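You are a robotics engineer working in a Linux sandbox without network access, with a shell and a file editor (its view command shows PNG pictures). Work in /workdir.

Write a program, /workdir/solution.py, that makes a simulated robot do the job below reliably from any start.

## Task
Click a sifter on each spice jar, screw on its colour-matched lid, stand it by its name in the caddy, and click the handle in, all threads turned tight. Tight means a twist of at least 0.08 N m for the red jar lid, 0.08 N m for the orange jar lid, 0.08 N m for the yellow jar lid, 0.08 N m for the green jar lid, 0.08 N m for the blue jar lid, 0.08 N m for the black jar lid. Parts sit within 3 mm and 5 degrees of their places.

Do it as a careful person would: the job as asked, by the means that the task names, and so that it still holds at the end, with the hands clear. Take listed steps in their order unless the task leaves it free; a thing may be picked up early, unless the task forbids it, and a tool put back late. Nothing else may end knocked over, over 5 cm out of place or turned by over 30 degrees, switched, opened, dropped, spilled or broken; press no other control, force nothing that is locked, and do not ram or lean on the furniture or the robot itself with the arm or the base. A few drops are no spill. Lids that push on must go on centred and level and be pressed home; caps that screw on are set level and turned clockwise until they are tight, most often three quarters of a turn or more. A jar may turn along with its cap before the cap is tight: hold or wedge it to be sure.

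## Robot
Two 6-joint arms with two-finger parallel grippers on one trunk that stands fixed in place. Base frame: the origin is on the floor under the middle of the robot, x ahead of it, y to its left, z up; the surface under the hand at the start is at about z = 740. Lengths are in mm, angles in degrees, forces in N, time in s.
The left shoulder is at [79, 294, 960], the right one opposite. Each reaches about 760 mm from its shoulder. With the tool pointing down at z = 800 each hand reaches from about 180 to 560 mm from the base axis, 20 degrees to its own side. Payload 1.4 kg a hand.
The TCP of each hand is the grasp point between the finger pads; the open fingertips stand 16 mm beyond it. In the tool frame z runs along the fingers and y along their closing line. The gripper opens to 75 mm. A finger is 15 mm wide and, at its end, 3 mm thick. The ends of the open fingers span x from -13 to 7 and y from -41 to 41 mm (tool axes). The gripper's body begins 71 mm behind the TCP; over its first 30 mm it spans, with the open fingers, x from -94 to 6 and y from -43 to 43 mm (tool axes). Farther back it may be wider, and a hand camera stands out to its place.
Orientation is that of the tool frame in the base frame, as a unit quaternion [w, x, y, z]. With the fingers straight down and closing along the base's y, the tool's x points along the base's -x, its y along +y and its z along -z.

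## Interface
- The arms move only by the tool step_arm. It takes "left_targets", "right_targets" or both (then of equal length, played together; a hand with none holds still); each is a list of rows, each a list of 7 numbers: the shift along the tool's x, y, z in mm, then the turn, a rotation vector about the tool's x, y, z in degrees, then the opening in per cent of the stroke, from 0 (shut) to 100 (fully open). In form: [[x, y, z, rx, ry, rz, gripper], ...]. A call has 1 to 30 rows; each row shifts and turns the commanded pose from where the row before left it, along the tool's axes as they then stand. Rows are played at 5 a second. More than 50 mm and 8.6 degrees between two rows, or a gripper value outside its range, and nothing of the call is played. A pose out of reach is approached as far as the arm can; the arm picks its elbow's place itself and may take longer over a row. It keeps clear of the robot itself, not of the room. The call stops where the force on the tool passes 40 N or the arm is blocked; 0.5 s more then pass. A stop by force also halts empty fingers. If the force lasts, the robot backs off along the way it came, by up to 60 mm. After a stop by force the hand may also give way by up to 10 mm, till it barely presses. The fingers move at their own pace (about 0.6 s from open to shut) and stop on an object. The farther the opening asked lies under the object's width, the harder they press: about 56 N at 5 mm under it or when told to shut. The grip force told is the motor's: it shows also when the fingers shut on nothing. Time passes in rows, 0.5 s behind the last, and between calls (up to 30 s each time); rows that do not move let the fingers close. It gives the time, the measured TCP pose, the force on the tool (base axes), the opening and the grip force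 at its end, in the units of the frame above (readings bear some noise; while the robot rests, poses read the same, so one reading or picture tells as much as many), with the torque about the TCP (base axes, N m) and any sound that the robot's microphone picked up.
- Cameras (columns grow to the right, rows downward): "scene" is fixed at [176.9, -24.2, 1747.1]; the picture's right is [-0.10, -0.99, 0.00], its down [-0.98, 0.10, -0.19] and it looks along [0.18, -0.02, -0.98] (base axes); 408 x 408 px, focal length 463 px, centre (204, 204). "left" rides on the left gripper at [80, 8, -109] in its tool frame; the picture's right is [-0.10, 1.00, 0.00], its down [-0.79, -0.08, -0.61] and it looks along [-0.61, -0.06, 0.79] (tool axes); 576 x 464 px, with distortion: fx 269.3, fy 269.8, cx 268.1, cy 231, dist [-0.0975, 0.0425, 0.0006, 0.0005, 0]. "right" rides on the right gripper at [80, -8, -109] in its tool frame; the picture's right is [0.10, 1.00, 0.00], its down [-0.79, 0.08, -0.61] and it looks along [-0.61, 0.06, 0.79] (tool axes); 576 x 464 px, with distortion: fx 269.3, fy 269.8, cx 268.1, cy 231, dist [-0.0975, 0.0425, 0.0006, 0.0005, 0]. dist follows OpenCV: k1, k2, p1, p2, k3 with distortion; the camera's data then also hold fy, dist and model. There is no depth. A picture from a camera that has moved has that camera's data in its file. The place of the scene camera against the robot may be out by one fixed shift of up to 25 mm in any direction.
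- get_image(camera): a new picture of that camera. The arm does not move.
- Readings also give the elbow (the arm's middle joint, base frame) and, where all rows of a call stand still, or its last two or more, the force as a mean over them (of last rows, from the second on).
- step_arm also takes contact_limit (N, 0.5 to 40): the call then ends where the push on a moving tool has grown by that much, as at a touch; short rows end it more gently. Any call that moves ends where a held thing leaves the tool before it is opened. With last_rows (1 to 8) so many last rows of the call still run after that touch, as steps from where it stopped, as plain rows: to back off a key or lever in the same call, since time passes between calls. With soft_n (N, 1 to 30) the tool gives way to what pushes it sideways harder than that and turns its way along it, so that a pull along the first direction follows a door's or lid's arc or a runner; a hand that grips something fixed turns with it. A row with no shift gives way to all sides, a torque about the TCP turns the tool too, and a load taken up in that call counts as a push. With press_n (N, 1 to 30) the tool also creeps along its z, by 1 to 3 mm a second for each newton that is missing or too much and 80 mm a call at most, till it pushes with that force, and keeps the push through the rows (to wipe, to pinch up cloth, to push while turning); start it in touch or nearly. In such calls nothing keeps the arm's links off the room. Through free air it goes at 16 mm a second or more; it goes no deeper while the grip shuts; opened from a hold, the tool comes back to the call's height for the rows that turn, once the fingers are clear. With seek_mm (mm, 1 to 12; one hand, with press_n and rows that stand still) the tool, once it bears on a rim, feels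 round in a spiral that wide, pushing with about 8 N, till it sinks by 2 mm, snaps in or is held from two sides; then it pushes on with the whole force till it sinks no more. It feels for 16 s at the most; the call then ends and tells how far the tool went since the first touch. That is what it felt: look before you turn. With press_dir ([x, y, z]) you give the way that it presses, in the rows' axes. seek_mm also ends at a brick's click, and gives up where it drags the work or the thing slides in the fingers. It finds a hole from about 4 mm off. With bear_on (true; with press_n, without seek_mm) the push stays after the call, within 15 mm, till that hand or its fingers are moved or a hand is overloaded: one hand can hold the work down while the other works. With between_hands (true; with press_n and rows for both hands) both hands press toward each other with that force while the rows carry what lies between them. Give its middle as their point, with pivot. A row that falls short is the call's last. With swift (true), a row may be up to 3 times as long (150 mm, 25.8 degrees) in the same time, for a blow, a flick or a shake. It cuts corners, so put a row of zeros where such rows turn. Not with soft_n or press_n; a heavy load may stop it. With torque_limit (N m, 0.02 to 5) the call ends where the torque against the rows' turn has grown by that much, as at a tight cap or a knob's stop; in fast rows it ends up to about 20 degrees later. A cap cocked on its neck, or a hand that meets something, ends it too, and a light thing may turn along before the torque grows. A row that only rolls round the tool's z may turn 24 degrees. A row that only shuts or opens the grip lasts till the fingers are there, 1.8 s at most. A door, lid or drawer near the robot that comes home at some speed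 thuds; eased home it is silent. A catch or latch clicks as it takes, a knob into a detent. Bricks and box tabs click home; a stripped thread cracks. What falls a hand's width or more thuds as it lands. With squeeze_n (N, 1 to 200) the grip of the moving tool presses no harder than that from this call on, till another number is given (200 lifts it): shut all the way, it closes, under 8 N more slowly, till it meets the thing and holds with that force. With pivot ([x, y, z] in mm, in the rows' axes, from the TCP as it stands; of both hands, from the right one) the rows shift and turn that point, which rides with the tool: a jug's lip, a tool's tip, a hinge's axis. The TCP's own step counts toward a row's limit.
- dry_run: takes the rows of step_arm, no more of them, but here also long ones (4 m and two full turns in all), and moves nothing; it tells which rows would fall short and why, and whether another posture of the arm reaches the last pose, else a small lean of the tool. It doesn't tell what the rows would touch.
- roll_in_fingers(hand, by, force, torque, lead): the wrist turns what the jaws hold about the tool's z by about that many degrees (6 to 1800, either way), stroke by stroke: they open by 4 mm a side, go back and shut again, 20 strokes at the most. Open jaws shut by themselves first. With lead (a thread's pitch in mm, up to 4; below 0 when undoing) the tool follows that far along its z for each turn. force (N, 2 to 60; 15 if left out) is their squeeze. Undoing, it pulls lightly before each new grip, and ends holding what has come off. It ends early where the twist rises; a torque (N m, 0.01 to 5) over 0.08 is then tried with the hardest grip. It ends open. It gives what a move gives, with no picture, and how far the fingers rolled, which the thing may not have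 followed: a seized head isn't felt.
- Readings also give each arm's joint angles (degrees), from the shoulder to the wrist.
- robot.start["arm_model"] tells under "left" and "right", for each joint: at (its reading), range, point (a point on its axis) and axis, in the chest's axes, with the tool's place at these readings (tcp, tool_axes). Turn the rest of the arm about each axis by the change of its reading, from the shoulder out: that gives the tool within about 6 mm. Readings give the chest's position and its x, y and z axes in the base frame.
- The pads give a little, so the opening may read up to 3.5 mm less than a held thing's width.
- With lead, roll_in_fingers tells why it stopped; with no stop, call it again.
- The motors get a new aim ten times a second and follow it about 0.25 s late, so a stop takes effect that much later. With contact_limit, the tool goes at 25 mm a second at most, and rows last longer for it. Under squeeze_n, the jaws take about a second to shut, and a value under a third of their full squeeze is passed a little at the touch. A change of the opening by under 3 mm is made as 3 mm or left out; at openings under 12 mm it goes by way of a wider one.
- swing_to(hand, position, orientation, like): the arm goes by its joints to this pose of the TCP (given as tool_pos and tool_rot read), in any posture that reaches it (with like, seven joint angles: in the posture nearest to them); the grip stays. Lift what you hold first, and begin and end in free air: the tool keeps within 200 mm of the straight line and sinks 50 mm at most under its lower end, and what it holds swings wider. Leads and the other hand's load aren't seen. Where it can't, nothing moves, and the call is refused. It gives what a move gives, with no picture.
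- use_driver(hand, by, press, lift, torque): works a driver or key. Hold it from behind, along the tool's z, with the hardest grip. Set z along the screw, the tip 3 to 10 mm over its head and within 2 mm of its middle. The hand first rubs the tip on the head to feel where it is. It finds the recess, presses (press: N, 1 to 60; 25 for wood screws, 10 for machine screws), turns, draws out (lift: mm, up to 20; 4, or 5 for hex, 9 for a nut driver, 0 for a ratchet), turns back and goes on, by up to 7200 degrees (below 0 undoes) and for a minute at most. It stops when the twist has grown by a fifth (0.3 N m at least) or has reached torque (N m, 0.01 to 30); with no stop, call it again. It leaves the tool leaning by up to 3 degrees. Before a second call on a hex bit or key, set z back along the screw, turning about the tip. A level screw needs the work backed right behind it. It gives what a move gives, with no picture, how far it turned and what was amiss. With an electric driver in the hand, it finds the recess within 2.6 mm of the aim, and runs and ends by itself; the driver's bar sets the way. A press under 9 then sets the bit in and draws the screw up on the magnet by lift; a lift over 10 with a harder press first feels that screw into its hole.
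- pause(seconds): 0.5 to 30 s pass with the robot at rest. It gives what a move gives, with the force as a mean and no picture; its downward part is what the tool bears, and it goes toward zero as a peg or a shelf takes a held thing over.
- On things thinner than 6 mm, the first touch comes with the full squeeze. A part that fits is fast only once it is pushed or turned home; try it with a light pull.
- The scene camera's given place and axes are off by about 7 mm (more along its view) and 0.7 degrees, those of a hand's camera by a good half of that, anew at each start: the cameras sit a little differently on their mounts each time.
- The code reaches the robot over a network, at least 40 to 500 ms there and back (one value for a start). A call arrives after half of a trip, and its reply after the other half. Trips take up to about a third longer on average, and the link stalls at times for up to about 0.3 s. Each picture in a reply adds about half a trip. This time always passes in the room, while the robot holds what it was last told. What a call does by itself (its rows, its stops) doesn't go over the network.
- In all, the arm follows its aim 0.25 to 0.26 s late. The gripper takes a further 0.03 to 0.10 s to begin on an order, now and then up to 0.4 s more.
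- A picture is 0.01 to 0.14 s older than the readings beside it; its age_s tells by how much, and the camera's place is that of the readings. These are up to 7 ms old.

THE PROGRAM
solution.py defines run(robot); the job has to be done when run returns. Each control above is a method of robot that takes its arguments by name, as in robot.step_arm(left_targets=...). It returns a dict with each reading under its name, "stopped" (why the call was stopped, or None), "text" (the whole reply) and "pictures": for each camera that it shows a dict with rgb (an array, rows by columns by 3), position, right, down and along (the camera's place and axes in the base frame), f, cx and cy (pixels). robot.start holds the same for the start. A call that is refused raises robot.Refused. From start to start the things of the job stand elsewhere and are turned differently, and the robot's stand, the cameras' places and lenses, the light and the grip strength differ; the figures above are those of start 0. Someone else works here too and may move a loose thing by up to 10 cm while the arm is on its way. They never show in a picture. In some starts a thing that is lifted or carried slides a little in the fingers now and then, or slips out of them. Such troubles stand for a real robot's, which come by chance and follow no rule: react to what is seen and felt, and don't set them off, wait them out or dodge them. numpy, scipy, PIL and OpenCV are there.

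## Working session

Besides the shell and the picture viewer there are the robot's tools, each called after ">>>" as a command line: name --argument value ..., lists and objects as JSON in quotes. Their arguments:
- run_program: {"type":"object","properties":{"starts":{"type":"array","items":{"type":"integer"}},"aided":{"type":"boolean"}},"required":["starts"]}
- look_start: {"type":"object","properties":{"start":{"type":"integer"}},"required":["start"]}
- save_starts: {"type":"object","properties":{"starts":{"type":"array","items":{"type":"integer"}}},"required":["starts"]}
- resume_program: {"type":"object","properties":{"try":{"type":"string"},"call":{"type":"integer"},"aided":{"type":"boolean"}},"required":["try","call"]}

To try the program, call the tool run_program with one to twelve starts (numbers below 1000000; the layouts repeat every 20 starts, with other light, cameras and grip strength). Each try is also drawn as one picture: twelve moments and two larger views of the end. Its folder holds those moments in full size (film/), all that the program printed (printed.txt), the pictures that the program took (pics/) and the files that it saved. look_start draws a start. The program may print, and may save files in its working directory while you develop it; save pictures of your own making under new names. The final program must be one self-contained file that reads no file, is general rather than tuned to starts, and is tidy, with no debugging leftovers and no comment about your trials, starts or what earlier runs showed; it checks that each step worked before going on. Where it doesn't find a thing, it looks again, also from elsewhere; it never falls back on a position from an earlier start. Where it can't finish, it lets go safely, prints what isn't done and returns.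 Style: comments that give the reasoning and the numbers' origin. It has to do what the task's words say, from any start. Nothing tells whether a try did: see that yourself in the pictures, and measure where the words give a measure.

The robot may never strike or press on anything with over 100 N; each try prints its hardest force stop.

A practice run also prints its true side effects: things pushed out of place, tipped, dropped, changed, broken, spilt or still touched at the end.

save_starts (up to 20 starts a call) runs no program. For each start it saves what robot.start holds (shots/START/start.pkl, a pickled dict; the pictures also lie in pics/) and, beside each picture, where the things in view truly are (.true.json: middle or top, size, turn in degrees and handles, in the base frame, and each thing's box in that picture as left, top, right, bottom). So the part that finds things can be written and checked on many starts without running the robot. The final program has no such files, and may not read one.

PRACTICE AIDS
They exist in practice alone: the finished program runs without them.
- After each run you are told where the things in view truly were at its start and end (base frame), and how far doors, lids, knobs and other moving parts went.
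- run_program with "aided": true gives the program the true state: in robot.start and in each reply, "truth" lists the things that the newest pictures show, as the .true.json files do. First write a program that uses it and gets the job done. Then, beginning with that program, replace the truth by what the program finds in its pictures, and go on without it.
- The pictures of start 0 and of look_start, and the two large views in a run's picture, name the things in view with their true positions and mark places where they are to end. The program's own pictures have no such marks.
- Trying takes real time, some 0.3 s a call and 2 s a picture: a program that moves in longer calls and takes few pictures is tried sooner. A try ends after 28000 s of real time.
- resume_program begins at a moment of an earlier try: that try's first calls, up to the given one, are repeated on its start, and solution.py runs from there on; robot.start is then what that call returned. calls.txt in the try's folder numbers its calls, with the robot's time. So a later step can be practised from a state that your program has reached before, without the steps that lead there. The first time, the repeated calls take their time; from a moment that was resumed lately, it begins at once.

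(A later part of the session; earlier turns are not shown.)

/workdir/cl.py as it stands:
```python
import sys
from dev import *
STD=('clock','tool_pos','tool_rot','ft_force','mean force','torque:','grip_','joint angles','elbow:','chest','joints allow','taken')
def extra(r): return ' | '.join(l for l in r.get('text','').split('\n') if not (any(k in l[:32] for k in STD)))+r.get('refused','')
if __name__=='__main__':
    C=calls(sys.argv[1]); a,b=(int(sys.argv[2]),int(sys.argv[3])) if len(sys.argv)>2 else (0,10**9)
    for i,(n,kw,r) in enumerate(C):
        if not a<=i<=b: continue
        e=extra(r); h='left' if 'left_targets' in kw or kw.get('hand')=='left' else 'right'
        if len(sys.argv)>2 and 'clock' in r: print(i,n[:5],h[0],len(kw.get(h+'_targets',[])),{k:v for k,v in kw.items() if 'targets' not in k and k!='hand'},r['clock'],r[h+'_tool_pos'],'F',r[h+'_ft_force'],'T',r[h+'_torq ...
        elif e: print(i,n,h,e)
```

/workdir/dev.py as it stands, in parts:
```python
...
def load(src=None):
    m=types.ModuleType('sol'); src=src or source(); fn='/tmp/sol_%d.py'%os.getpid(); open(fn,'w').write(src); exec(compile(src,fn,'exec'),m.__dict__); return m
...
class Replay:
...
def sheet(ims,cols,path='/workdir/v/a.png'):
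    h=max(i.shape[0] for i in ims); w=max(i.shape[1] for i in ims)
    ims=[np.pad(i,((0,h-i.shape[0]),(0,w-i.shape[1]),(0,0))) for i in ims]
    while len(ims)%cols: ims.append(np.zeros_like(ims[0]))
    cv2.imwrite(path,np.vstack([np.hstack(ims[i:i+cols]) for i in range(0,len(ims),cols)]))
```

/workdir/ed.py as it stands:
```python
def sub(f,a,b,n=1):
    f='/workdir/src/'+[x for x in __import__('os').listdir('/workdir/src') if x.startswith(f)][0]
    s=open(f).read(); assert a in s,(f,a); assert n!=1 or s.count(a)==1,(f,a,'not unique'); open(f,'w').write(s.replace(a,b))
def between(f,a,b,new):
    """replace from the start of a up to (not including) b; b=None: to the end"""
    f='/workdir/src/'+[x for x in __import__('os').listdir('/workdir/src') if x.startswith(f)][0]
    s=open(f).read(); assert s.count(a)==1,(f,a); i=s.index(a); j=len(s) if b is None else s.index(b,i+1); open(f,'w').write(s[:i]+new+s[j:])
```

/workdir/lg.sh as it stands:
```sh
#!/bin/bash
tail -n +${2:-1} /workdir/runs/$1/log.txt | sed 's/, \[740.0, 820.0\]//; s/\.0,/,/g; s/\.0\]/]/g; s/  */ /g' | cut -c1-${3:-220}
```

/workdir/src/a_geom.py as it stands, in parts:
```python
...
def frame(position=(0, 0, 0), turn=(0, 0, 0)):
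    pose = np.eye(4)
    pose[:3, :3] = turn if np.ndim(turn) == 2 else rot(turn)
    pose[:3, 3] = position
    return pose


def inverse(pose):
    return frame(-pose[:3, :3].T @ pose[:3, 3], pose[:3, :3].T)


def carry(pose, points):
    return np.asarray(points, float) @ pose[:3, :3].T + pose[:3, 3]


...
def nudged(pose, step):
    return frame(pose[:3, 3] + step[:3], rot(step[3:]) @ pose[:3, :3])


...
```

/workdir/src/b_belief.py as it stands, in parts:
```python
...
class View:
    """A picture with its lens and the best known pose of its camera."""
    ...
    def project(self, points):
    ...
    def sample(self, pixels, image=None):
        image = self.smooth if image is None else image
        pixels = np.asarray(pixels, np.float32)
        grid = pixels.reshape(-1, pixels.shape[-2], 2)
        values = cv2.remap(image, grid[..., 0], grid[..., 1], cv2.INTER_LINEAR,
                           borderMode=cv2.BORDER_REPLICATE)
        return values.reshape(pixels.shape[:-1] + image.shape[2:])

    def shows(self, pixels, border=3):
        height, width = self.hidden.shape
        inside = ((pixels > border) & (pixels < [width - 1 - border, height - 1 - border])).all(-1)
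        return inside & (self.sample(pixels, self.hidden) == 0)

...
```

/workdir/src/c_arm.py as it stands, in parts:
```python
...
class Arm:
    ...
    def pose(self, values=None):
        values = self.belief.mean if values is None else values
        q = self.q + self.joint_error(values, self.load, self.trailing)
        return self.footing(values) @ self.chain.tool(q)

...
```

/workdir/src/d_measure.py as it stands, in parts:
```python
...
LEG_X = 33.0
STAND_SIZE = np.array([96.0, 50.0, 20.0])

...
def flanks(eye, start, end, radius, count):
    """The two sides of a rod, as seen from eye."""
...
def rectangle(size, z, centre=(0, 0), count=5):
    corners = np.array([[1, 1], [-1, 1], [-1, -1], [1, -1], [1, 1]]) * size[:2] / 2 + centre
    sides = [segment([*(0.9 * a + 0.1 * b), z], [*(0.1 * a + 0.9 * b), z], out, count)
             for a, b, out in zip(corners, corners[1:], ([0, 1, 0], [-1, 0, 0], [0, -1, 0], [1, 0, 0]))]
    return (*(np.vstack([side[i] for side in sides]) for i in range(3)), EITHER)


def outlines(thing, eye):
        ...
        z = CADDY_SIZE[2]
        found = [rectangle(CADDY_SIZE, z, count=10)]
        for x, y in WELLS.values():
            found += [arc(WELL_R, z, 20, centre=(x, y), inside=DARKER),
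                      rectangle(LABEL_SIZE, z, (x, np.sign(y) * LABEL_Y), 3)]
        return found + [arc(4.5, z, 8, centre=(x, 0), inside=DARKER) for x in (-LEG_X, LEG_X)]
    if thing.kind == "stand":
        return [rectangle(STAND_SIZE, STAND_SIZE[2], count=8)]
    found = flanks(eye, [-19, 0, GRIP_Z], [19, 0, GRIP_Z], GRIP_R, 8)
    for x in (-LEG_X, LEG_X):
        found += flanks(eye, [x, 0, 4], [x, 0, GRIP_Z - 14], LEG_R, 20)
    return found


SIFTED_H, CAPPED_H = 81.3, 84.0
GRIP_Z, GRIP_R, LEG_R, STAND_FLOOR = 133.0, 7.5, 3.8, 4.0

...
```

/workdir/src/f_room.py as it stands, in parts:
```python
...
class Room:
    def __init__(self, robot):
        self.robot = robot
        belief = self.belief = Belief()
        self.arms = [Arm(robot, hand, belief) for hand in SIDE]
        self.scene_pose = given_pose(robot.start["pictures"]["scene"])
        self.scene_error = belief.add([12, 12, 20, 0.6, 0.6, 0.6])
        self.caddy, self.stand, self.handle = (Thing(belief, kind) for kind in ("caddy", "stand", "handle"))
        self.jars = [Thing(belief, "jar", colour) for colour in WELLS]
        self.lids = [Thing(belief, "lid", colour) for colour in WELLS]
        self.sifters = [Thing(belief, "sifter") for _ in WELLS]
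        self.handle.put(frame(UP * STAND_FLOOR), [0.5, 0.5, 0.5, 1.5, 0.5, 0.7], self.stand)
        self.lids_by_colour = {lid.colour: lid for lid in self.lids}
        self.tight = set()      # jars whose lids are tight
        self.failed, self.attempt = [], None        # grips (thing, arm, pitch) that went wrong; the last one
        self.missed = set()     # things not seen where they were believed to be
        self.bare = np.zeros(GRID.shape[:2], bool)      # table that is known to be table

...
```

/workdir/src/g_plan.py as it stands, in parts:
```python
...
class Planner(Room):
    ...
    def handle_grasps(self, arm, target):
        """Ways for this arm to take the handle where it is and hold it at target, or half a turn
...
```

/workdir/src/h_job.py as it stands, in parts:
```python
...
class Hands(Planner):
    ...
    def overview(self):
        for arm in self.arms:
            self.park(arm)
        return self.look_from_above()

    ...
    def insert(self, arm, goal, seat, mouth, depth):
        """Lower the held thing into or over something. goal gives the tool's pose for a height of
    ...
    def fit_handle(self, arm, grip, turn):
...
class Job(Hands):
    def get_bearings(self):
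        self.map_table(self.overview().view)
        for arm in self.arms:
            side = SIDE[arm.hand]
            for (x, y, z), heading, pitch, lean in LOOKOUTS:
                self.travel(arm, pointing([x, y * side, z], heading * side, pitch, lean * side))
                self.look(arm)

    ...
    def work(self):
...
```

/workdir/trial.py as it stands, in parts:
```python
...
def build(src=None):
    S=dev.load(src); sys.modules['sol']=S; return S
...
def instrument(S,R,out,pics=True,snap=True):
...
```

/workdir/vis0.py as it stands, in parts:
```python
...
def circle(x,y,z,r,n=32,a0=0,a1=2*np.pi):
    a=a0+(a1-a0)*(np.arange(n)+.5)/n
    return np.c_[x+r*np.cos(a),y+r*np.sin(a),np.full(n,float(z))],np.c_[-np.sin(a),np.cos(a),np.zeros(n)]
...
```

>>> run_program --starts '[0,6]' --aided true

```text
start 0: the program ran to its end; ended at 61 s after 24 calls; force stops 0; side effects: none; picture: runs/014_start0/film.png
truly, at the start (base frame, mm): spice caddy middle [507.0, -5.0, 755.0], turned 75.0 degrees; paprika jar middle [531.0, -250.0, 780.0], turned -115.0 degrees; cayenne jar middle [397.0, -361.0, 780.0], turned -12.0 degrees; curry jar middle [343.0, -175.0, 780.0], turned 26.0 degrees; thyme jar middle [531.0, -175.0, 780.0], turned -115.0 degrees; garlic jar middle [438.0, -244.0, 780.0], turned -80.0 degrees; pepper jar middle [593.0, -334.0, 780.0], turned -76.0 degrees; sifter middle [343.0, -101.0, 745.0], turned -4.0 degrees; red jar lid middle [382.0, 246.0, 751.0], turned 167.0 degrees; sifter middle [283.0, -103.0, 745.0], turned -78.0 degrees; orange jar lid middle [492.0, 251.0, 751.0], turned 24.0 degrees; sifter middle [214.0, -76.0, 745.0], turned -71.0 degrees; yellow jar lid middle [312.0, 104.0, 751.0],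 turned 27.0 degrees; sifter middle [344.0, -38.0, 745.0], turned -86.0 degrees; green jar lid middle [390.0, 163.0, 751.0], turned 0.0 degrees; sifter middle [251.0, 3.0, 745.0], turned -86.0 degrees
truly, at the end (base frame, mm): spice caddy middle [507.0, -5.0, 755.0], turned 75.0 degrees; paprika jar middle [531.0, -250.0, 780.0], turned -115.0 degrees; cayenne jar middle [397.0, -361.0, 780.0], turned -12.0 degrees; curry jar middle [343.0, -175.0, 780.0], turned 26.0 degrees; thyme jar middle [531.0, -175.0, 780.0], turned -115.0 degrees; garlic jar middle [438.0, -244.0, 780.0], turned -80.0 degrees; pepper jar middle [593.0, -334.0, 780.0], turned -76.0 degrees; sifter middle [343.0, -101.0, 745.0], turned -4.0 degrees; red jar lid middle [382.0, 246.0, 751.0], turned 167.0 degrees; sifter middle [283.0, -103.0, 745.0], turned -78.0 degrees; orange jar lid middle [492.0, 251.0, 751.0], turned 24.0 degrees; sifter middle [214.0, -76.0, 745.0], turned -71.0 degrees; yellow jar lid middle [312.0, 104.0, 751.0], turned 27.0 degrees; sifter middle [344.0, -38.0, 745.0], turned -86.0 degrees; green jar lid middle [390.0, 163.0, 751.0], turned 0.0 degrees; sifter middle [251.0, 3.0, 745.0], turned -86.0 degrees
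^^^^^^^^^^^^^^^^^^^^^^^^^^^^^^^^^^^^
  File "solution.py", line 16, in mode
    j.recover=r; j.work()
                 ~~~~~~^^
  File "/tmp/sol_3406.py", line 1811, in work
    step = self.next_step()
  File "/workdir/trial.py", line 56, in nx
    pickle.dump(s,open('state/%d.pkl'%R.n,'wb'))
    ~~~~~~~~~~~^^^^^^^^^^^^^^^^^^^^^^^^^^^^^^^^^
AttributeError: Can't get local object 'mode.<locals>.r'

start 6: the program ran to its end; ended at 77 s after 32 calls; force stops 0; side effects: caddy handle is still touched; picture: runs/014_start6/film.png
truly, at the start (base frame, mm): spice caddy middle [455.0, -5.0, 755.0], turned 175.0 degrees; paprika jar middle [512.0, -158.0, 780.0], turned -76.0 degrees; cayenne jar middle [391.0, -356.0, 780.0], turned -150.0 degrees; curry jar middle [388.0, -146.0, 780.0], turned -51.0 degrees; thyme jar middle [581.0, -175.0, 780.0], turned -171.0 degrees; garlic jar middle [362.0, -248.0, 780.0], turned -100.0 degrees; pepper jar middle [476.0, -251.0, 780.0], turned -106.0 degrees; sifter middle [201.0, -101.0, 745.0], turned -106.0 degrees; red jar lid middle [373.0, 223.0, 751.0], turned -86.0 degrees; sifter middle [202.0, -31.0, 745.0], turned -102.0 degrees; orange jar lid middle [464.0, 231.0, 751.0], turned -91.0 degrees; sifter middle [284.0, 19.0, 745.0], turned -88.0 degrees; yellow jar lid middle [260.0, 159.0, 751.0], turned -77.0 degrees; sifter middle [296.0, -171.0, 745.0], turned 152.0 degrees; green jar lid middle [387.0, 143.0, 751.0], turned 90.0 degrees; sifter middle [292.0, -50.0, 745.0], turned 94.0 degrees
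truly, at the end (base frame, mm): spice caddy middle [455.0, -5.0, 755.0], turned 175.0 degrees; paprika jar middle [512.0, -158.0, 780.0], turned -76.0 degrees; cayenne jar middle [391.0, -356.0, 780.0], turned -150.0 degrees; curry jar middle [388.0, -146.0, 780.0], turned -51.0 degrees; thyme jar middle [581.0, -175.0, 780.0], turned -171.0 degrees; garlic jar middle [362.0, -248.0, 780.0], turned -100.0 degrees; pepper jar middle [476.0, -251.0, 780.0], turned -106.0 degrees; sifter middle [201.0, -101.0, 745.0], turned -106.0 degrees; red jar lid middle [373.0, 223.0, 751.0], turned -86.0 degrees; sifter middle [202.0, -31.0, 745.0], turned -102.0 degrees; orange jar lid middle [464.0, 231.0, 751.0], turned -91.0 degrees; sifter middle [284.0, 19.0, 745.0], turned -88.0 degrees; yellow jar lid middle [260.0, 159.0, 751.0], turned -77.0 degrees; sifter middle [296.0, -171.0, 745.0], turned 152.0 degrees; green jar lid middle [387.0, 143.0, 751.0], turned 90.0 degrees; sifter middle [292.0, -50.0, 745.0], turned 94.0 degrees
le "/workdir/trial.py", line 23, in g
    r=f(s,*a,**k)
  File "/tmp/sol_3409.py", line 1672, in fit_handle
    self.clasp(arm, handle)
    ~~~~~~~~~~^^^^^^^^^^^^^
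  File "/workdir/trial.py", line 23, in g
    r=f(s,*a,**k)
  File "/tmp/sol_3409.py", line 1504, in clasp
    raise Setback(f"the fingers shut to {arm.width:.0f} mm on the {thing}")
sol.Setback: the fingers shut to 17 mm on the handle
```

```bash
cd /workdir && ./lg.sh 014_start6 | head -30; ./lg.sh 014_start0 | head -16; python3 cl.py 014_start6 26 32; ls runs/014_start6/ann
```

```text
[0|0] overview
[3|7] pic 1 scene n=20 sup=0.94 new 21 cpu 2.6
[5|15] pic 2 left n=17 sup=0.98 dhand [-12. 15.4 6.6] cpu 0.6
[7|18] pic 3 left n=7 sup=0.88 dhand [-0.4 -0.5 -1.2] cpu 0.3
[9|21] pic 4 left n=6 sup=0.98 dhand [-2. -0.2 -1.2] cpu 0.2
[11|26] pic 5 left n=9 sup=1.00 dhand [ 0.8 0.5 -1.3] cpu 0.3
[13|32] pic 6 left n=8 sup=0.97 dhand [ 1.1 -0.8 -0.4] cpu 0.3
[16|42] pic 7 right n=16 sup=0.99 dhand [-6.3 6.2 -0.2] MOVED caddy[ 7. 0.2 -0. ];stand[6.4 0.7 0. ];green jar[7.9 0.5 0. ];blue jar[8. 0.1 0. ];black jar[ 8. 0.3 -0. ];red jar[ 7.7 0.3 -0. ];orange jar[ 8.4 -0.1 -0. ];y
[18|45] pic 8 right n=7 sup=0.87 dhand [ 0.7 -0.6 -0.8] cpu 0.3
[20|48] pic 9 right n=5 sup=0.81 dhand [-0.8 0.3 -0.6] cpu 0.2
[22|53] pic 10 right n=10 sup=1.00 dhand [-0.3 -0.1 0. ] cpu 0.2
[24|58] pic 11 right n=10 sup=0.82 dhand [ 0. 0.8 -0.4] cpu 0.3
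[24|58] fit_handle L [ -1.9 1.4 140.7] 180
[27|68] pic 12 left n=7 sup=0.92 dhand [ 0.6 0.4 -0. ] cpu 0.2
[30|74] settled [-0.3 -1.3 1.1] rot [-0. -0.1 0.2]
[32|76] Traceback (most recent call last):
 File "/workdir/trial.py", line 65, in run
 if mode: mode(S,R,int(os.getcwd().split('start')[-1].split('_')[0]))
 ~~~~^^^^^^^^^^^^^^^^^^^^^^^^^^^^^^^^^^^^^^^^^^^^^^^^^^^^^^^
 File "solution.py", line 9, in mode
 j.fit_handle(*max(o,key=lambda o:o[0])[1:]); j.overview()
 ~~~~~~~~~~~~^^^^^^^^^^^^^^^^^^^^^^^^^^^^^^^
 File "/workdir/trial.py", line 23, in g
 r=f(s,*a,**k)
 File "/tmp/sol_3409.py", line 1672, in fit_handle
 self.clasp(arm, handle)
 ~~~~~~~~~~^^^^^^^^^^^^^
 File "/workdir/trial.py", line 23, in g
 r=f(s,*a,**k)
 File "/tmp/sol_3409.py", line 1504, in clasp
[0|0] overview
[3|9] pic 1 scene n=20 sup=0.94 new 21 cpu 2.4
[5|17] pic 2 left n=18 sup=0.95 dhand [-5.1 7.4 0.2] cpu 0.6
[7|20] pic 3 left n=8 sup=0.90 dhand [-1.1 -3. -0.3] cpu 0.3
[9|23] pic 4 left n=4 sup=0.99 dhand [-1.3 -0.5 -0.6] cpu 0.2
[11|28] pic 5 left n=9 sup=1.00 dhand [ 1.5 -0.6 -1.3] cpu 0.3
[13|34] pic 6 left n=10 sup=0.97 dhand [ 0.4 -0.2 0.3] cpu 0.3
[16|44] pic 7 right n=16 sup=1.00 dhand [-5.2 -1.8 0. ] MOVED green jar[ 4.1 0.3 -0. ];blue jar[4.2 0.3 0. ];black jar[4.5 0.6 0. ];red jar[4.2 0.4 0. ];orange jar[ 4.4 0.5 -0. ];yellow jar[ 4. 0.1 -0. ] cpu 0.5
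[18|47] pic 8 right n=9 sup=0.90 dhand [-0.5 0.4 -0.7] cpu 0.3
[20|50] pic 9 right n=6 sup=0.85 dhand [-0.9 0.3 -0.9] cpu 0.2
[22|55] pic 10 right n=9 sup=1.00 dhand [ 0.9 -0.3 -0.8] cpu 0.2
[24|61] pic 11 right n=12 sup=0.89 dhand [ 0.6 -0.7 -0.2] cpu 0.3
[24|61] Traceback (most recent call last):
 File "/workdir/trial.py", line 65, in run
 if mode: mode(S,R,int(os.getcwd().split('start')[-1].split('_')[0]))
 ~~~~^^^^^^^^^^^^^^^^^^^^^^^^^^^^^^^^^^^^^^^^^^^^^^^^^^^^^^^
26 step_ l 19 {} 68.5 [546.5, 141.0, 937.0] F [-4.7, 3.1, -2.1] T [-0.02, -0.05, -0.07] w 45.0 
28 step_ l 8 {} 71.2 [555.1, 145.3, 893.0] F [-3.4, 1.0, 0.0] T [0.02, 0.04, 0.02] w 45.0 
29 step_ l 4 {} 72.7 [556.3, 145.7, 892.5] F [-3.9, 0.6, -0.8] T [0.01, -0.01, -0.03] w 45.0 
30 step_ l 3 {} 74.0 [557.3, 145.6, 893.2] F [0.0, 0.5, 0.3] T [0.0, -0.01, 0.01] w 45.0 
31 step_ l 1 {'squeeze_n': 56} 75.3 [557.2, 146.5, 893.0] F [-1.8, 0.8, -0.1] T [-0.05, 0.0, -0.03] w 16.9 
32 step_ l 2 {} 76.4 [557.2, 146.5, 893.0] F [-1.6, 0.5, 0.0] T [-0.03, -0.01, -0.01] w 16.9 
001.jpg
002.jpg
003.jpg
004.jpg
005.jpg
006.jpg
007.jpg
008.jpg
009.jpg
010.jpg
011.jpg
012.jpg
```

View /workdir/runs/014_start6/ann/012.jpg

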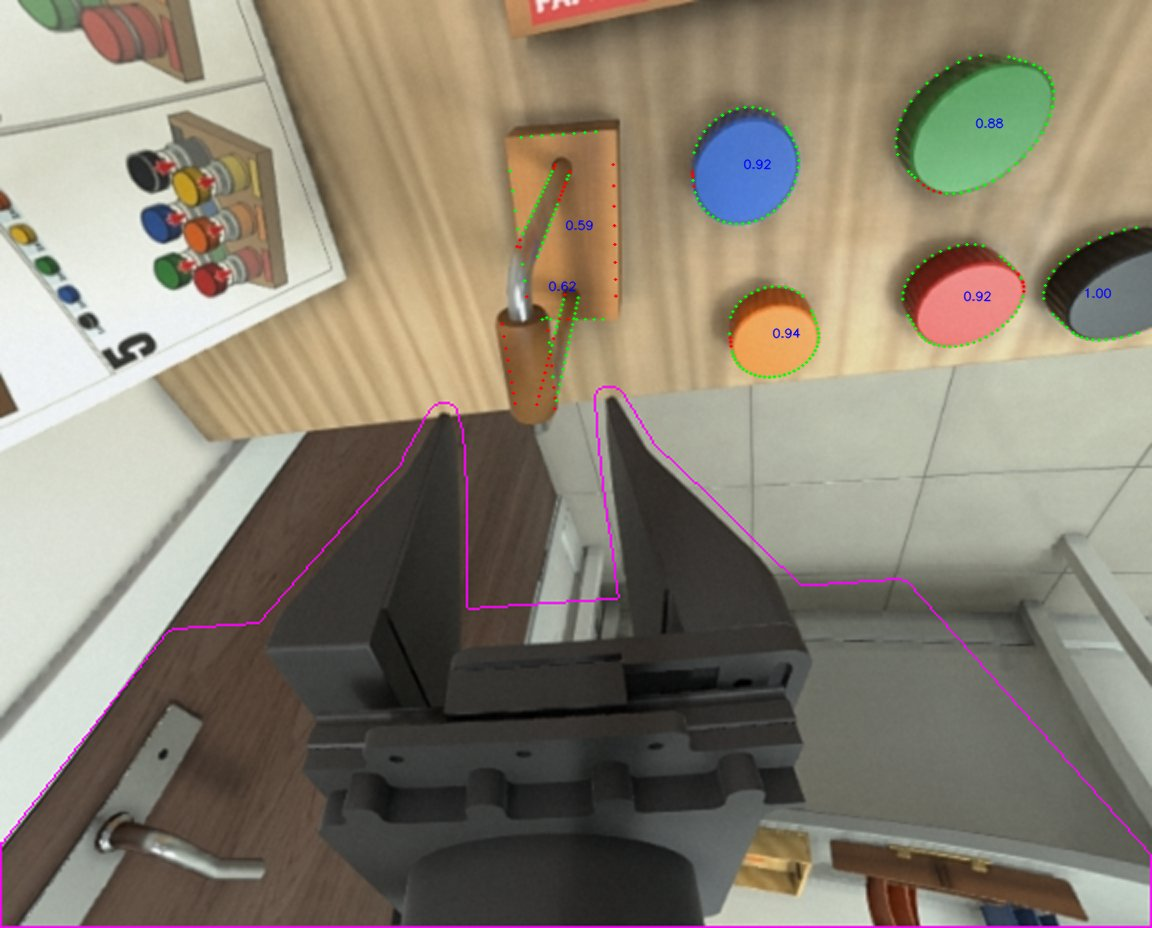

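```bash
cd /workdir && cat > rv.py <<'EOF'
"""replay a run with its own source; returns the job and all surveys"""
from dev import *
import trial, copy
def replay(run,mode=None,src=None,stop=10**9,log=os.devnull,on=None):
    S=trial.build(src or open(f'/workdir/runs/{run}/src.py').read()); R=Replay(run,stop); out=[]
    trial.instrument(S,R,open(log,'w'),pics=False,snap=False)
    st=S.Room.study
    def study(s,sv):
        r=st(s,sv); out.append((sv,{t:t.pose() for t in s.known}))
        if on: on(S,s,sv,R)
        return r
    S.Room.study=study; j=S.Job(R)
    try: (mode or (lambda j:j.work()))(j)
    except End: pass
    return S,j,out
EOF
cat > fh.py <<'EOF'
from rv import *
from scipy.optimize import least_squares
def m(j):
    j.get_bearings(); t=j.caddy.pose()@S0.frame(S0.UP*S0.HANDLE_FLOOR)
    o=[(mm,a,g,tt) for a in j.arms for mm,g,tt in j.handle_grasps(a,t)]
    try: j.fit_handle(*max(o,key=lambda o:o[0])[1:])
    except Exception: pass
S0=load(); data=[]
for run in ('014_start6','014_start0'):
    S,j,out=replay(run,m)
    for k,(sv,poses) in enumerate(out):
        if k==0: continue
        v=sv.view; p=v.project(poses[j.stand][:3,3]+[0,0,60])
        if v.shows(p[None,None],20).all(): data.append((run,k+1,v,poses[j.stand],poses[j.handle]))
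ims=[]
for run,k,v,ps,ph in data:
    p=v.project(ps[:3,3]+[0,0,70]).astype(int); im=np.pad(v.rgb,((100,100),(100,100),(0,0)))[p[1]:p[1]+200,p[0]:p[0]+200,::-1]
    ims.append(cv2.putText(cv2.resize(im,None,fx=2.5,fy=2.5,interpolation=cv2.INTER_CUBIC),f'{run} {k}',(5,20),0,.6,(0,0,255),2))
sheet(ims,3); pickle.dump([(r,k,v.__dict__,a,b) for r,k,v,a,b in data],open('/tmp/fh.pkl','wb')); print(len(ims))
EOF
python3 fh.py
```

```text
9
```

View /workdir/v/a.png

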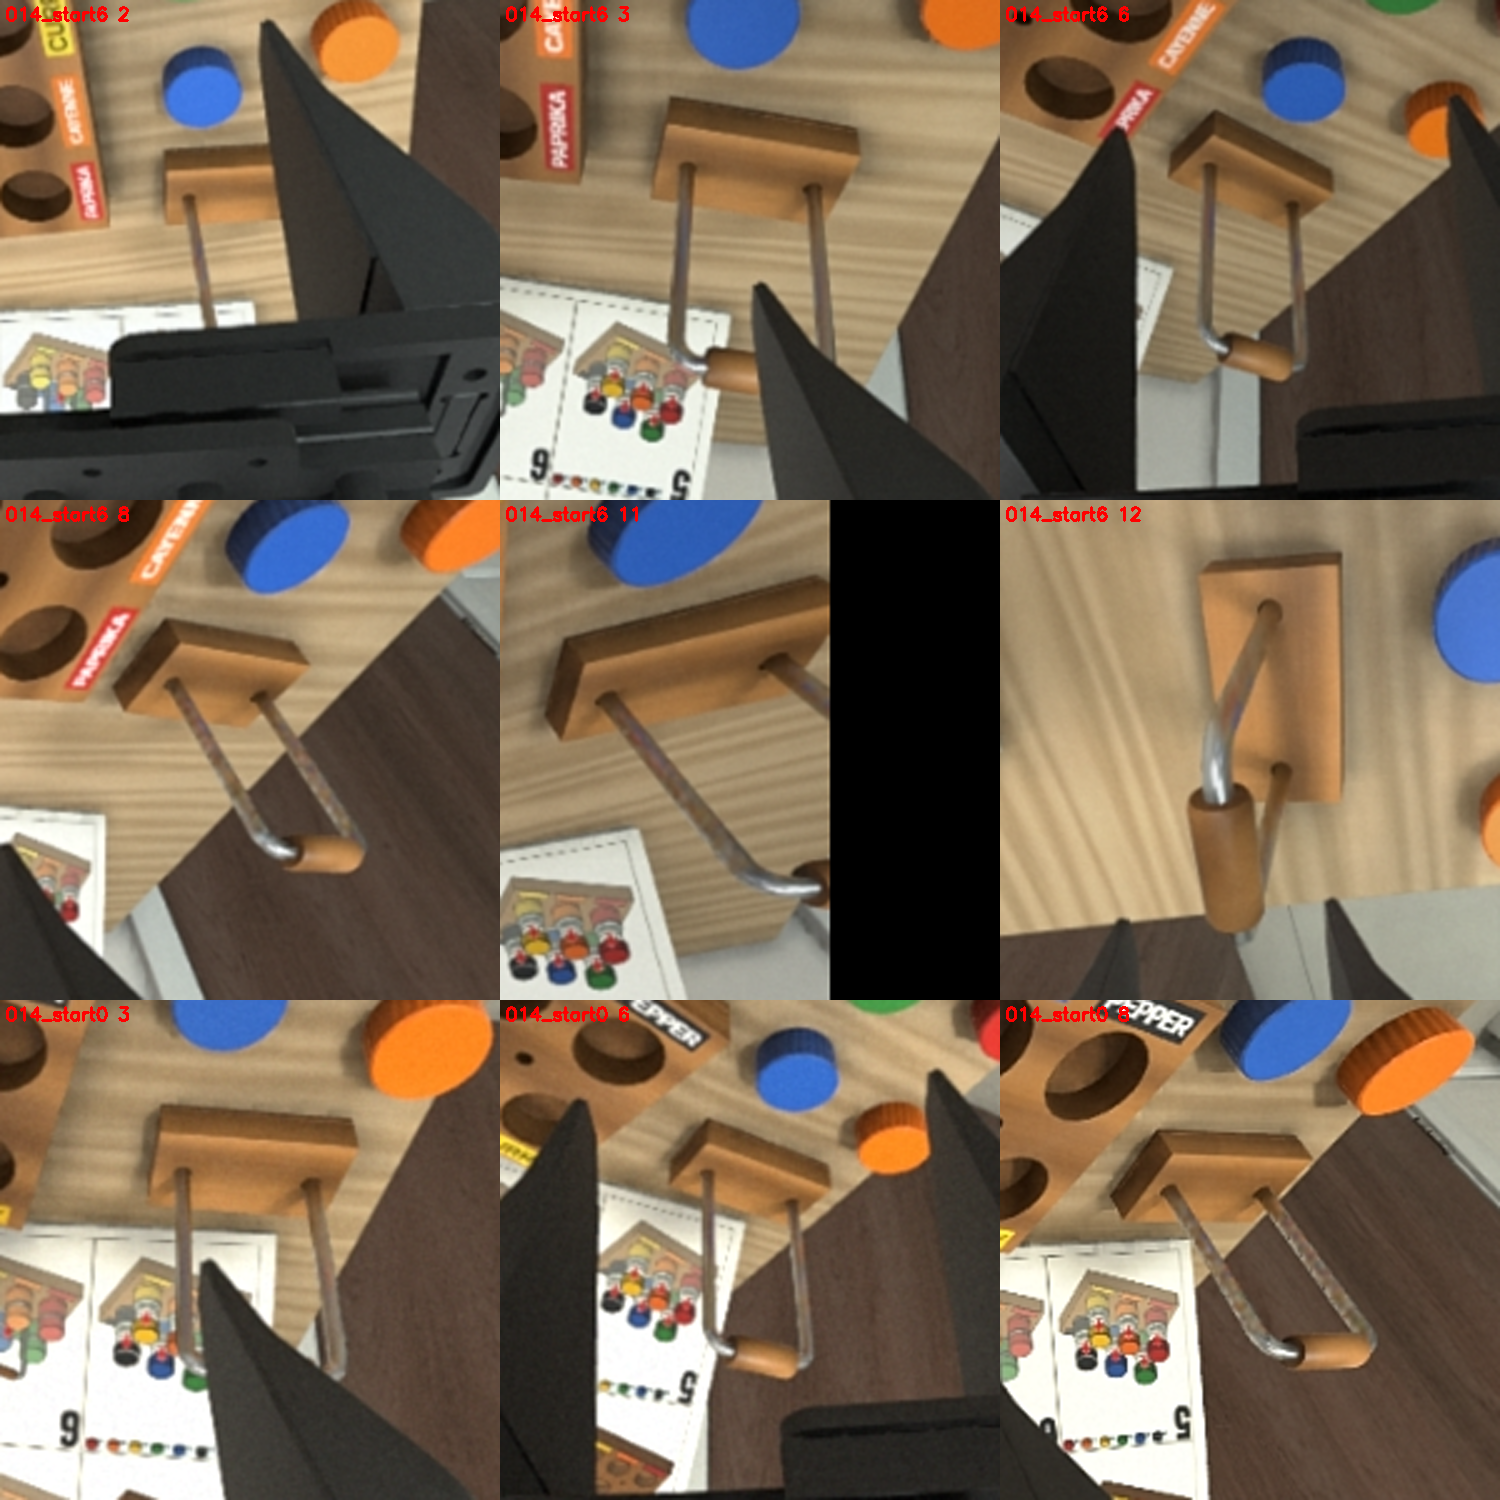

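```bash
cd /workdir && cat > fh2.py <<'EOF'
from dev import *
from scipy.optimize import least_squares
S=load(); globals().update({k:v for k,v in S.__dict__.items() if not k.startswith('__')})
D=[]
for r,k,d,a,b in pickle.load(open('/tmp/fh.pkl','rb')):
    v=View.__new__(View); v.__dict__=d; D.append((r,k,v,a))
names='L W H GZ GR LR LX GL'.split(); g0=np.array([100,52,20,137,10,3.8,33,18.])
def model(g,ps,lean,v):
    L,W,H,GZ,GR,LR,LX,GL=g; ph=ps@frame(turn=[lean,0,0]); e=carry(inverse(ph),v.eye); es=carry(inverse(ps),v.eye)
    parts=[(ps,rectangle(np.array([L,W]),H,count=8))]
    r=rectangle(np.array([L,W]),0,count=8); parts.append((ps,r))
    parts+=[(ph,p) for p in flanks(e,[-15,0,GZ],[15,0,GZ],GR,8)]
    for x in (-LX,LX): parts+=[(ph,p) for p in flanks(e,[x,0,25],[x,0,GZ-25],LR,16)]
    P=np.vstack([carry(T,p[0]) for T,p in parts]); O=np.vstack([p[1]@T[:3,:3].T for T,p in parts]); Wy=np.vstack([p[2]@T[:3,:3].T for T,p in parts])
    vis=np.ones(len(P),bool); vis[32:64]=((es-r[0])*r[1]).sum(1)>30
    return P,O,Wy,vis
x=np.r_[g0,np.zeros(4*2+2*len(D))]; runs=sorted({d[0] for d in D}); base={r:[d[3] for d in D if d[0]==r][-1] for r in runs}
def pts(x,i):
    r,k,v,_=D[i]; p=x[8+4*runs.index(r):][:4]; P,O,Wy,vis=model(x[:8],nudged(base[r],np.r_[p[:2],0,0,0,p[2]]),p[3],v)
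    px=v.project(P)+x[16+2*i:][:2]; t=v.project(P+.1*Wy)-v.project(P); n=t[:,::-1]*[1,-1]; n/=np.linalg.norm(n,axis=1)[:,None]
    return px,n,vis&v.shows(px)
for reach in (4,4,3,2,2,1.5):
    obs=[]
    for i in range(len(D)):
        px,n,vis=pts(x,i); v=D[i][2]; o=np.arange(-reach,reach+.01,.1)[:,None,None]
        c=np.linalg.norm(v.sample(px+(o-.5)*n)-v.sample(px+(o+.5)*n),axis=-1); b=(c*np.exp(-.5*(o[:,0]/reach)**2)).argmax(0)
        obs.append((px+o[b,0]*n,n,vis&(c.max(0)>9)))
    f=lambda x:np.concatenate([((pts(x,i)[0]-p)*n).sum(1)*ok for i,(p,n,ok) in enumerate(obs)]+[x[16:]*2])
    x=least_squares(f,x,loss='cauchy',f_scale=.4).x; print(dict(zip(names,x[:8].round(2))),x[8:16],np.median(np.abs(f(x))[f(x)!=0]))
ims=[]
for i,(r,k,v,ps) in enumerate(D):
    p=v.project(ps[:3,3]+[0,0,70]).astype(int); im=cv2.resize(np.pad(v.rgb,((100,100),(100,100),(0,0)))[p[1]:p[1]+200,p[0]:p[0]+200,::-1],None,fx=2.5,fy=2.5,interpolation=cv2.INTER_CUBIC)
    px,n,vis=pts(x,i)
    for q in px[vis]: cv2.circle(im,tuple(int(a) for a in ((q-p+100.5)*2.5-.5)*16),14,(0,255,0),-1,cv2.LINE_AA,4)
    ims.append(im)
sheet([ims[i] for i in (1,3,5)],3)
EOF
python3 fh2.py
```

```text
{'L': np.float64(96.85), 'W': np.float64(52.7), 'H': np.float64(21.04), 'GZ': np.float64(139.51), 'GR': np.float64(8.96), 'LR': np.float64(3.86), 'LX': np.float64(33.37), 'GL': np.float64(285.67)} [-0.45 -0.28 -0.71 -1.74 -0.49 -0.4  -0.67 -1.69] 0.24842490111882395
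{'L': np.float64(96.52), 'W': np.float64(52.6), 'H': np.float64(21.11), 'GZ': np.float64(139.49), 'GR': np.float64(8.82), 'LR': np.float64(3.86), 'LX': np.float64(33.29), 'GL': np.float64(114808846.36)} [-1.71 -0.68 -0.55 -1.61 -0.68 -0.54 -0.49 -1.86] 0.23087395755317497
{'L': np.float64(96.48), 'W': np.float64(52.66), 'H': np.float64(21.1), 'GZ': np.float64(139.47), 'GR': np.float64(8.79), 'LR': np.float64(3.87), 'LX': np.float64(33.3), 'GL': np.float64(497122304760.75)} [-1.98 -0.74 -0.6  -1.57 -0.66 -0.54 -0.47 -1.88] 0.21543132282669827
{'L': np.float64(96.5), 'W': np.float64(52.65), 'H': np.float64(21.09), 'GZ': np.float64(139.52), 'GR': np.float64(8.76), 'LR': np.float64(3.86), 'LX': np.float64(33.29), 'GL': np.float64(-2268120515470.94)} [-2.07 -0.77 -0.62 -1.55 -0.62 -0.55 -0.47 -1.89] 0.20114836297555072
{'L': np.float64(96.48), 'W': np.float64(52.66), 'H': np.float64(21.07), 'GZ': np.float64(139.62), 'GR': np.float64(8.71), 'LR': np.float64(3.86), 'LX': np.float64(33.27), 'GL': np.float64(-29910839297773.06)} [-2.61 -0.87 -0.62 -1.49 -0.63 -0.57 -0.45 -1.91] 0.20512249234418892
{'L': np.float64(96.49), 'W': np.float64(52.57), 'H': np.float64(21.12), 'GZ': np.float64(139.79), 'GR': np.float64(8.68), 'LR': np.float64(3.86), 'LX': np.float64(33.27), 'GL': np.float64(-80137097278750.34)} [-2.82 -0.88 -0.68 -1.46 -0.57 -0.56 -0.43 -1.92] 0.1880268896284635
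```

View /workdir/v/a.png

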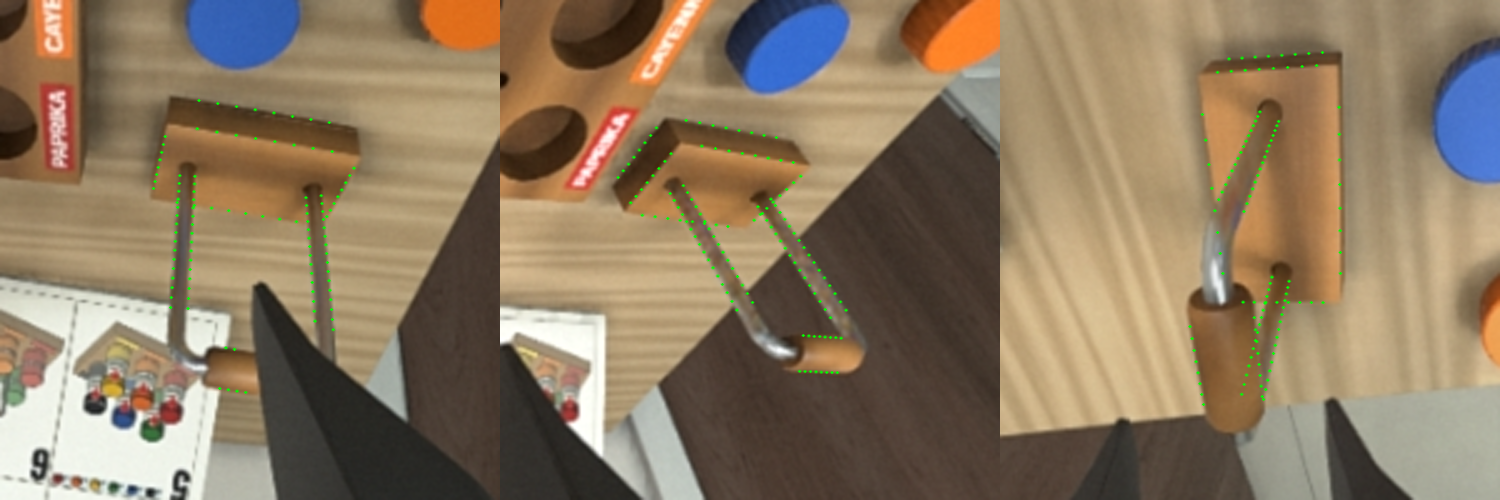

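```bash
cd /workdir && cat > /tmp/p.py <<'EOF'
from ed import *
sub('d','STAND_SIZE = np.array([96.0, 50.0, 20.0])','STAND_SIZE = np.array([96.0, 52.0, 21.0])')
sub('d','133.0, 7.5, 3.8, 4.0','135.5, 8.9, 3.9, 4.0')
sub('d','[-19, 0, GRIP_Z], [19, 0, GRIP_Z]','[-17, 0, GRIP_Z], [17, 0, GRIP_Z]')
sub('d','[x, 0, GRIP_Z - 14], LEG_R','[x, 0, GRIP_Z - 24], LEG_R')
sub('f','[0.5, 0.5, 0.5, 1.5, 0.5, 0.7]','[0.5, 0.5, 0.5, 2.0, 0.3, 0.7]')
EOF
python3 /tmp/p.py
cat > solution.py <<'EOF'
import sys; sys.path.insert(0,'/workdir')
import trial
def mode(S,R,start):
    j=S.Job(R)
    if start in (6,):
        j.get_bearings()
        target=j.caddy.pose()@S.frame(S.UP*S.HANDLE_FLOOR)
        o=[(m,a,g,t) for a in j.arms for m,g,t in j.handle_grasps(a,target)]
        j.fit_handle(*max(o,key=lambda o:o[0])[1:]); j.overview()
    else:
        n=[0]; rec=S.Job.recover
        def r(s):
            n[0]+=1
            if n[0]>3: raise trial.Stop
            rec(s)
        S.Job.recover=r; j.work()
def run(robot): trial.run(robot,mode)
EOF
```

```text
(no output)
```

>>> run_program --starts '[0,6]' --aided true

```text
start 0: the program ran to its end; ended at 399 s after 206 calls; force stops 0; side effects: curry lid is still touched; picture: runs/015_start0/film.png
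truly, at the start (base frame, mm): spice caddy middle [507.0, -5.0, 755.0], turned 75.0 degrees; paprika jar middle [531.0, -250.0, 780.0], turned -115.0 degrees; cayenne jar middle [397.0, -361.0, 780.0], turned -12.0 degrees; curry jar middle [343.0, -175.0, 780.0], turned 26.0 degrees; thyme jar middle [531.0, -175.0, 780.0], turned -115.0 degrees; garlic jar middle [438.0, -244.0, 780.0], turned -80.0 degrees; pepper jar middle [593.0, -334.0, 780.0], turned -76.0 degrees; sifter middle [343.0, -101.0, 745.0], turned -4.0 degrees; red jar lid middle [382.0, 246.0, 751.0], turned 167.0 degrees; sifter middle [283.0, -103.0, 745.0], turned -78.0 degrees; orange jar lid middle [492.0, 251.0, 751.0], turned 24.0 degrees; sifter middle [214.0, -76.0, 745.0], turned -71.0 degrees; yellow jar lid middle [312.0, 104.0, 751.0], turned 27.0 degrees; sifter middle [344.0, -38.0, 745.0], turned -86.0 degrees; green jar lid middle [390.0, 163.0, 751.0], turned 0.0 degrees; sifter middle [251.0, 3.0, 745.0], turned -86.0 degrees
truly, at the end (base frame, mm): spice caddy middle [507.0, -5.0, 755.0], turned 75.0 degrees; paprika jar middle [531.0, -250.0, 780.0], turned -115.0 degrees; cayenne jar middle [397.0, -361.0, 780.0], turned -12.0 degrees; curry jar middle [343.0, -175.0, 780.0], turned 25.0 degrees; thyme jar middle [294.0, 205.0, 780.0], turned -105.0 degrees; garlic jar middle [438.0, -244.0, 780.0], turned -80.0 degrees; pepper jar middle [505.0, -345.0, 780.0], turned -79.0 degrees; sifter middle [505.0, -345.0, 817.0], turned -53.0 degrees; red jar lid middle [382.0, 246.0, 751.0], turned 167.0 degrees; sifter middle [438.0, -244.0, 817.0], turned -160.0 degrees; orange jar lid middle [492.0, 251.0, 751.0], turned 24.0 degrees; sifter middle [397.0, -361.0,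 817.0], turned -109.0 degrees; yellow jar lid middle [344.0, -175.0, 854.0], turned 123.0 degrees; sifter middle [531.0, -250.0, 817.0], turned -126.0 degrees; green jar lid middle [341.0, 13.0, 751.0], turned -23.0 degrees; sifter middle [343.0, -175.0, 817.0], turned -131.0 degrees
the black jar has been moved
the green jar isn't to be seen in its place
the yellow jar isn't to be seen in its place
the yellow jar isn't to be seen in its place

start 6: the program ran to its end; ended at 106 s after 48 calls; force stops 0; side effects: caddy handle is still touched; picture: runs/015_start6/film.png
truly, at the start (base frame, mm): spice caddy middle [455.0, -5.0, 755.0], turned 175.0 degrees; paprika jar middle [512.0, -158.0, 780.0], turned -76.0 degrees; cayenne jar middle [391.0, -356.0, 780.0], turned -150.0 degrees; curry jar middle [388.0, -146.0, 780.0], turned -51.0 degrees; thyme jar middle [581.0, -175.0, 780.0], turned -171.0 degrees; garlic jar middle [362.0, -248.0, 780.0], turned -100.0 degrees; pepper jar middle [476.0, -251.0, 780.0], turned -106.0 degrees; sifter middle [201.0, -101.0, 745.0], turned -106.0 degrees; red jar lid middle [373.0, 223.0, 751.0], turned -86.0 degrees; sifter middle [202.0, -31.0, 745.0], turned -102.0 degrees; orange jar lid middle [464.0, 231.0, 751.0], turned -91.0 degrees; sifter middle [284.0, 19.0, 745.0], turned -88.0 degrees; yellow jar lid middle [260.0, 159.0, 751.0], turned -77.0 degrees; sifter middle [296.0, -171.0, 745.0], turned 152.0 degrees; green jar lid middle [387.0, 143.0, 751.0], turned 90.0 degrees; sifter middle [292.0, -50.0, 745.0], turned 94.0 degrees
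truly, at the end (base frame, mm): spice caddy middle [455.0, -5.0, 755.0], turned 175.0 degrees; paprika jar middle [512.0, -158.0, 780.0], turned -76.0 degrees; cayenne jar middle [391.0, -356.0, 780.0], turned -150.0 degrees; curry jar middle [388.0, -146.0, 780.0], turned -51.0 degrees; thyme jar middle [581.0, -175.0, 780.0], turned -171.0 degrees; garlic jar middle [362.0, -248.0, 780.0], turned -100.0 degrees; pepper jar middle [476.0, -251.0, 780.0], turned -106.0 degrees; sifter middle [201.0, -101.0, 745.0], turned -106.0 degrees; red jar lid middle [373.0, 223.0, 751.0], turned -86.0 degrees; sifter middle [202.0, -31.0, 745.0], turned -102.0 degrees; orange jar lid middle [464.0, 231.0, 751.0], turned -91.0 degrees; sifter middle [284.0, 19.0, 745.0], turned -88.0 degrees; yellow jar lid middle [260.0, 159.0, 751.0], turned -77.0 degrees; sifter middle [296.0, -171.0, 745.0], turned 152.0 degrees; green jar lid middle [387.0, 143.0, 751.0], turned 90.0 degrees; sifter middle [292.0, -50.0, 745.0], turned 94.0 degrees
e 23, in g
    r=f(s,*a,**k)
  File "/tmp/sol_3541.py", line 584, in bear
    self.send(aims, rest)
    ~~~~~~~~~^^^^^^^^^^^^
  File "/tmp/sol_3541.py", line 507, in send
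    raise Setback(f"the {self.hand} arm stopped short: {reply['stopped'] or 'out of reach'}")
sol.Setback: the left arm stopped short: stopped in row 5 (left hand): the arm was blocked; the commanded pose is now the measured one
```

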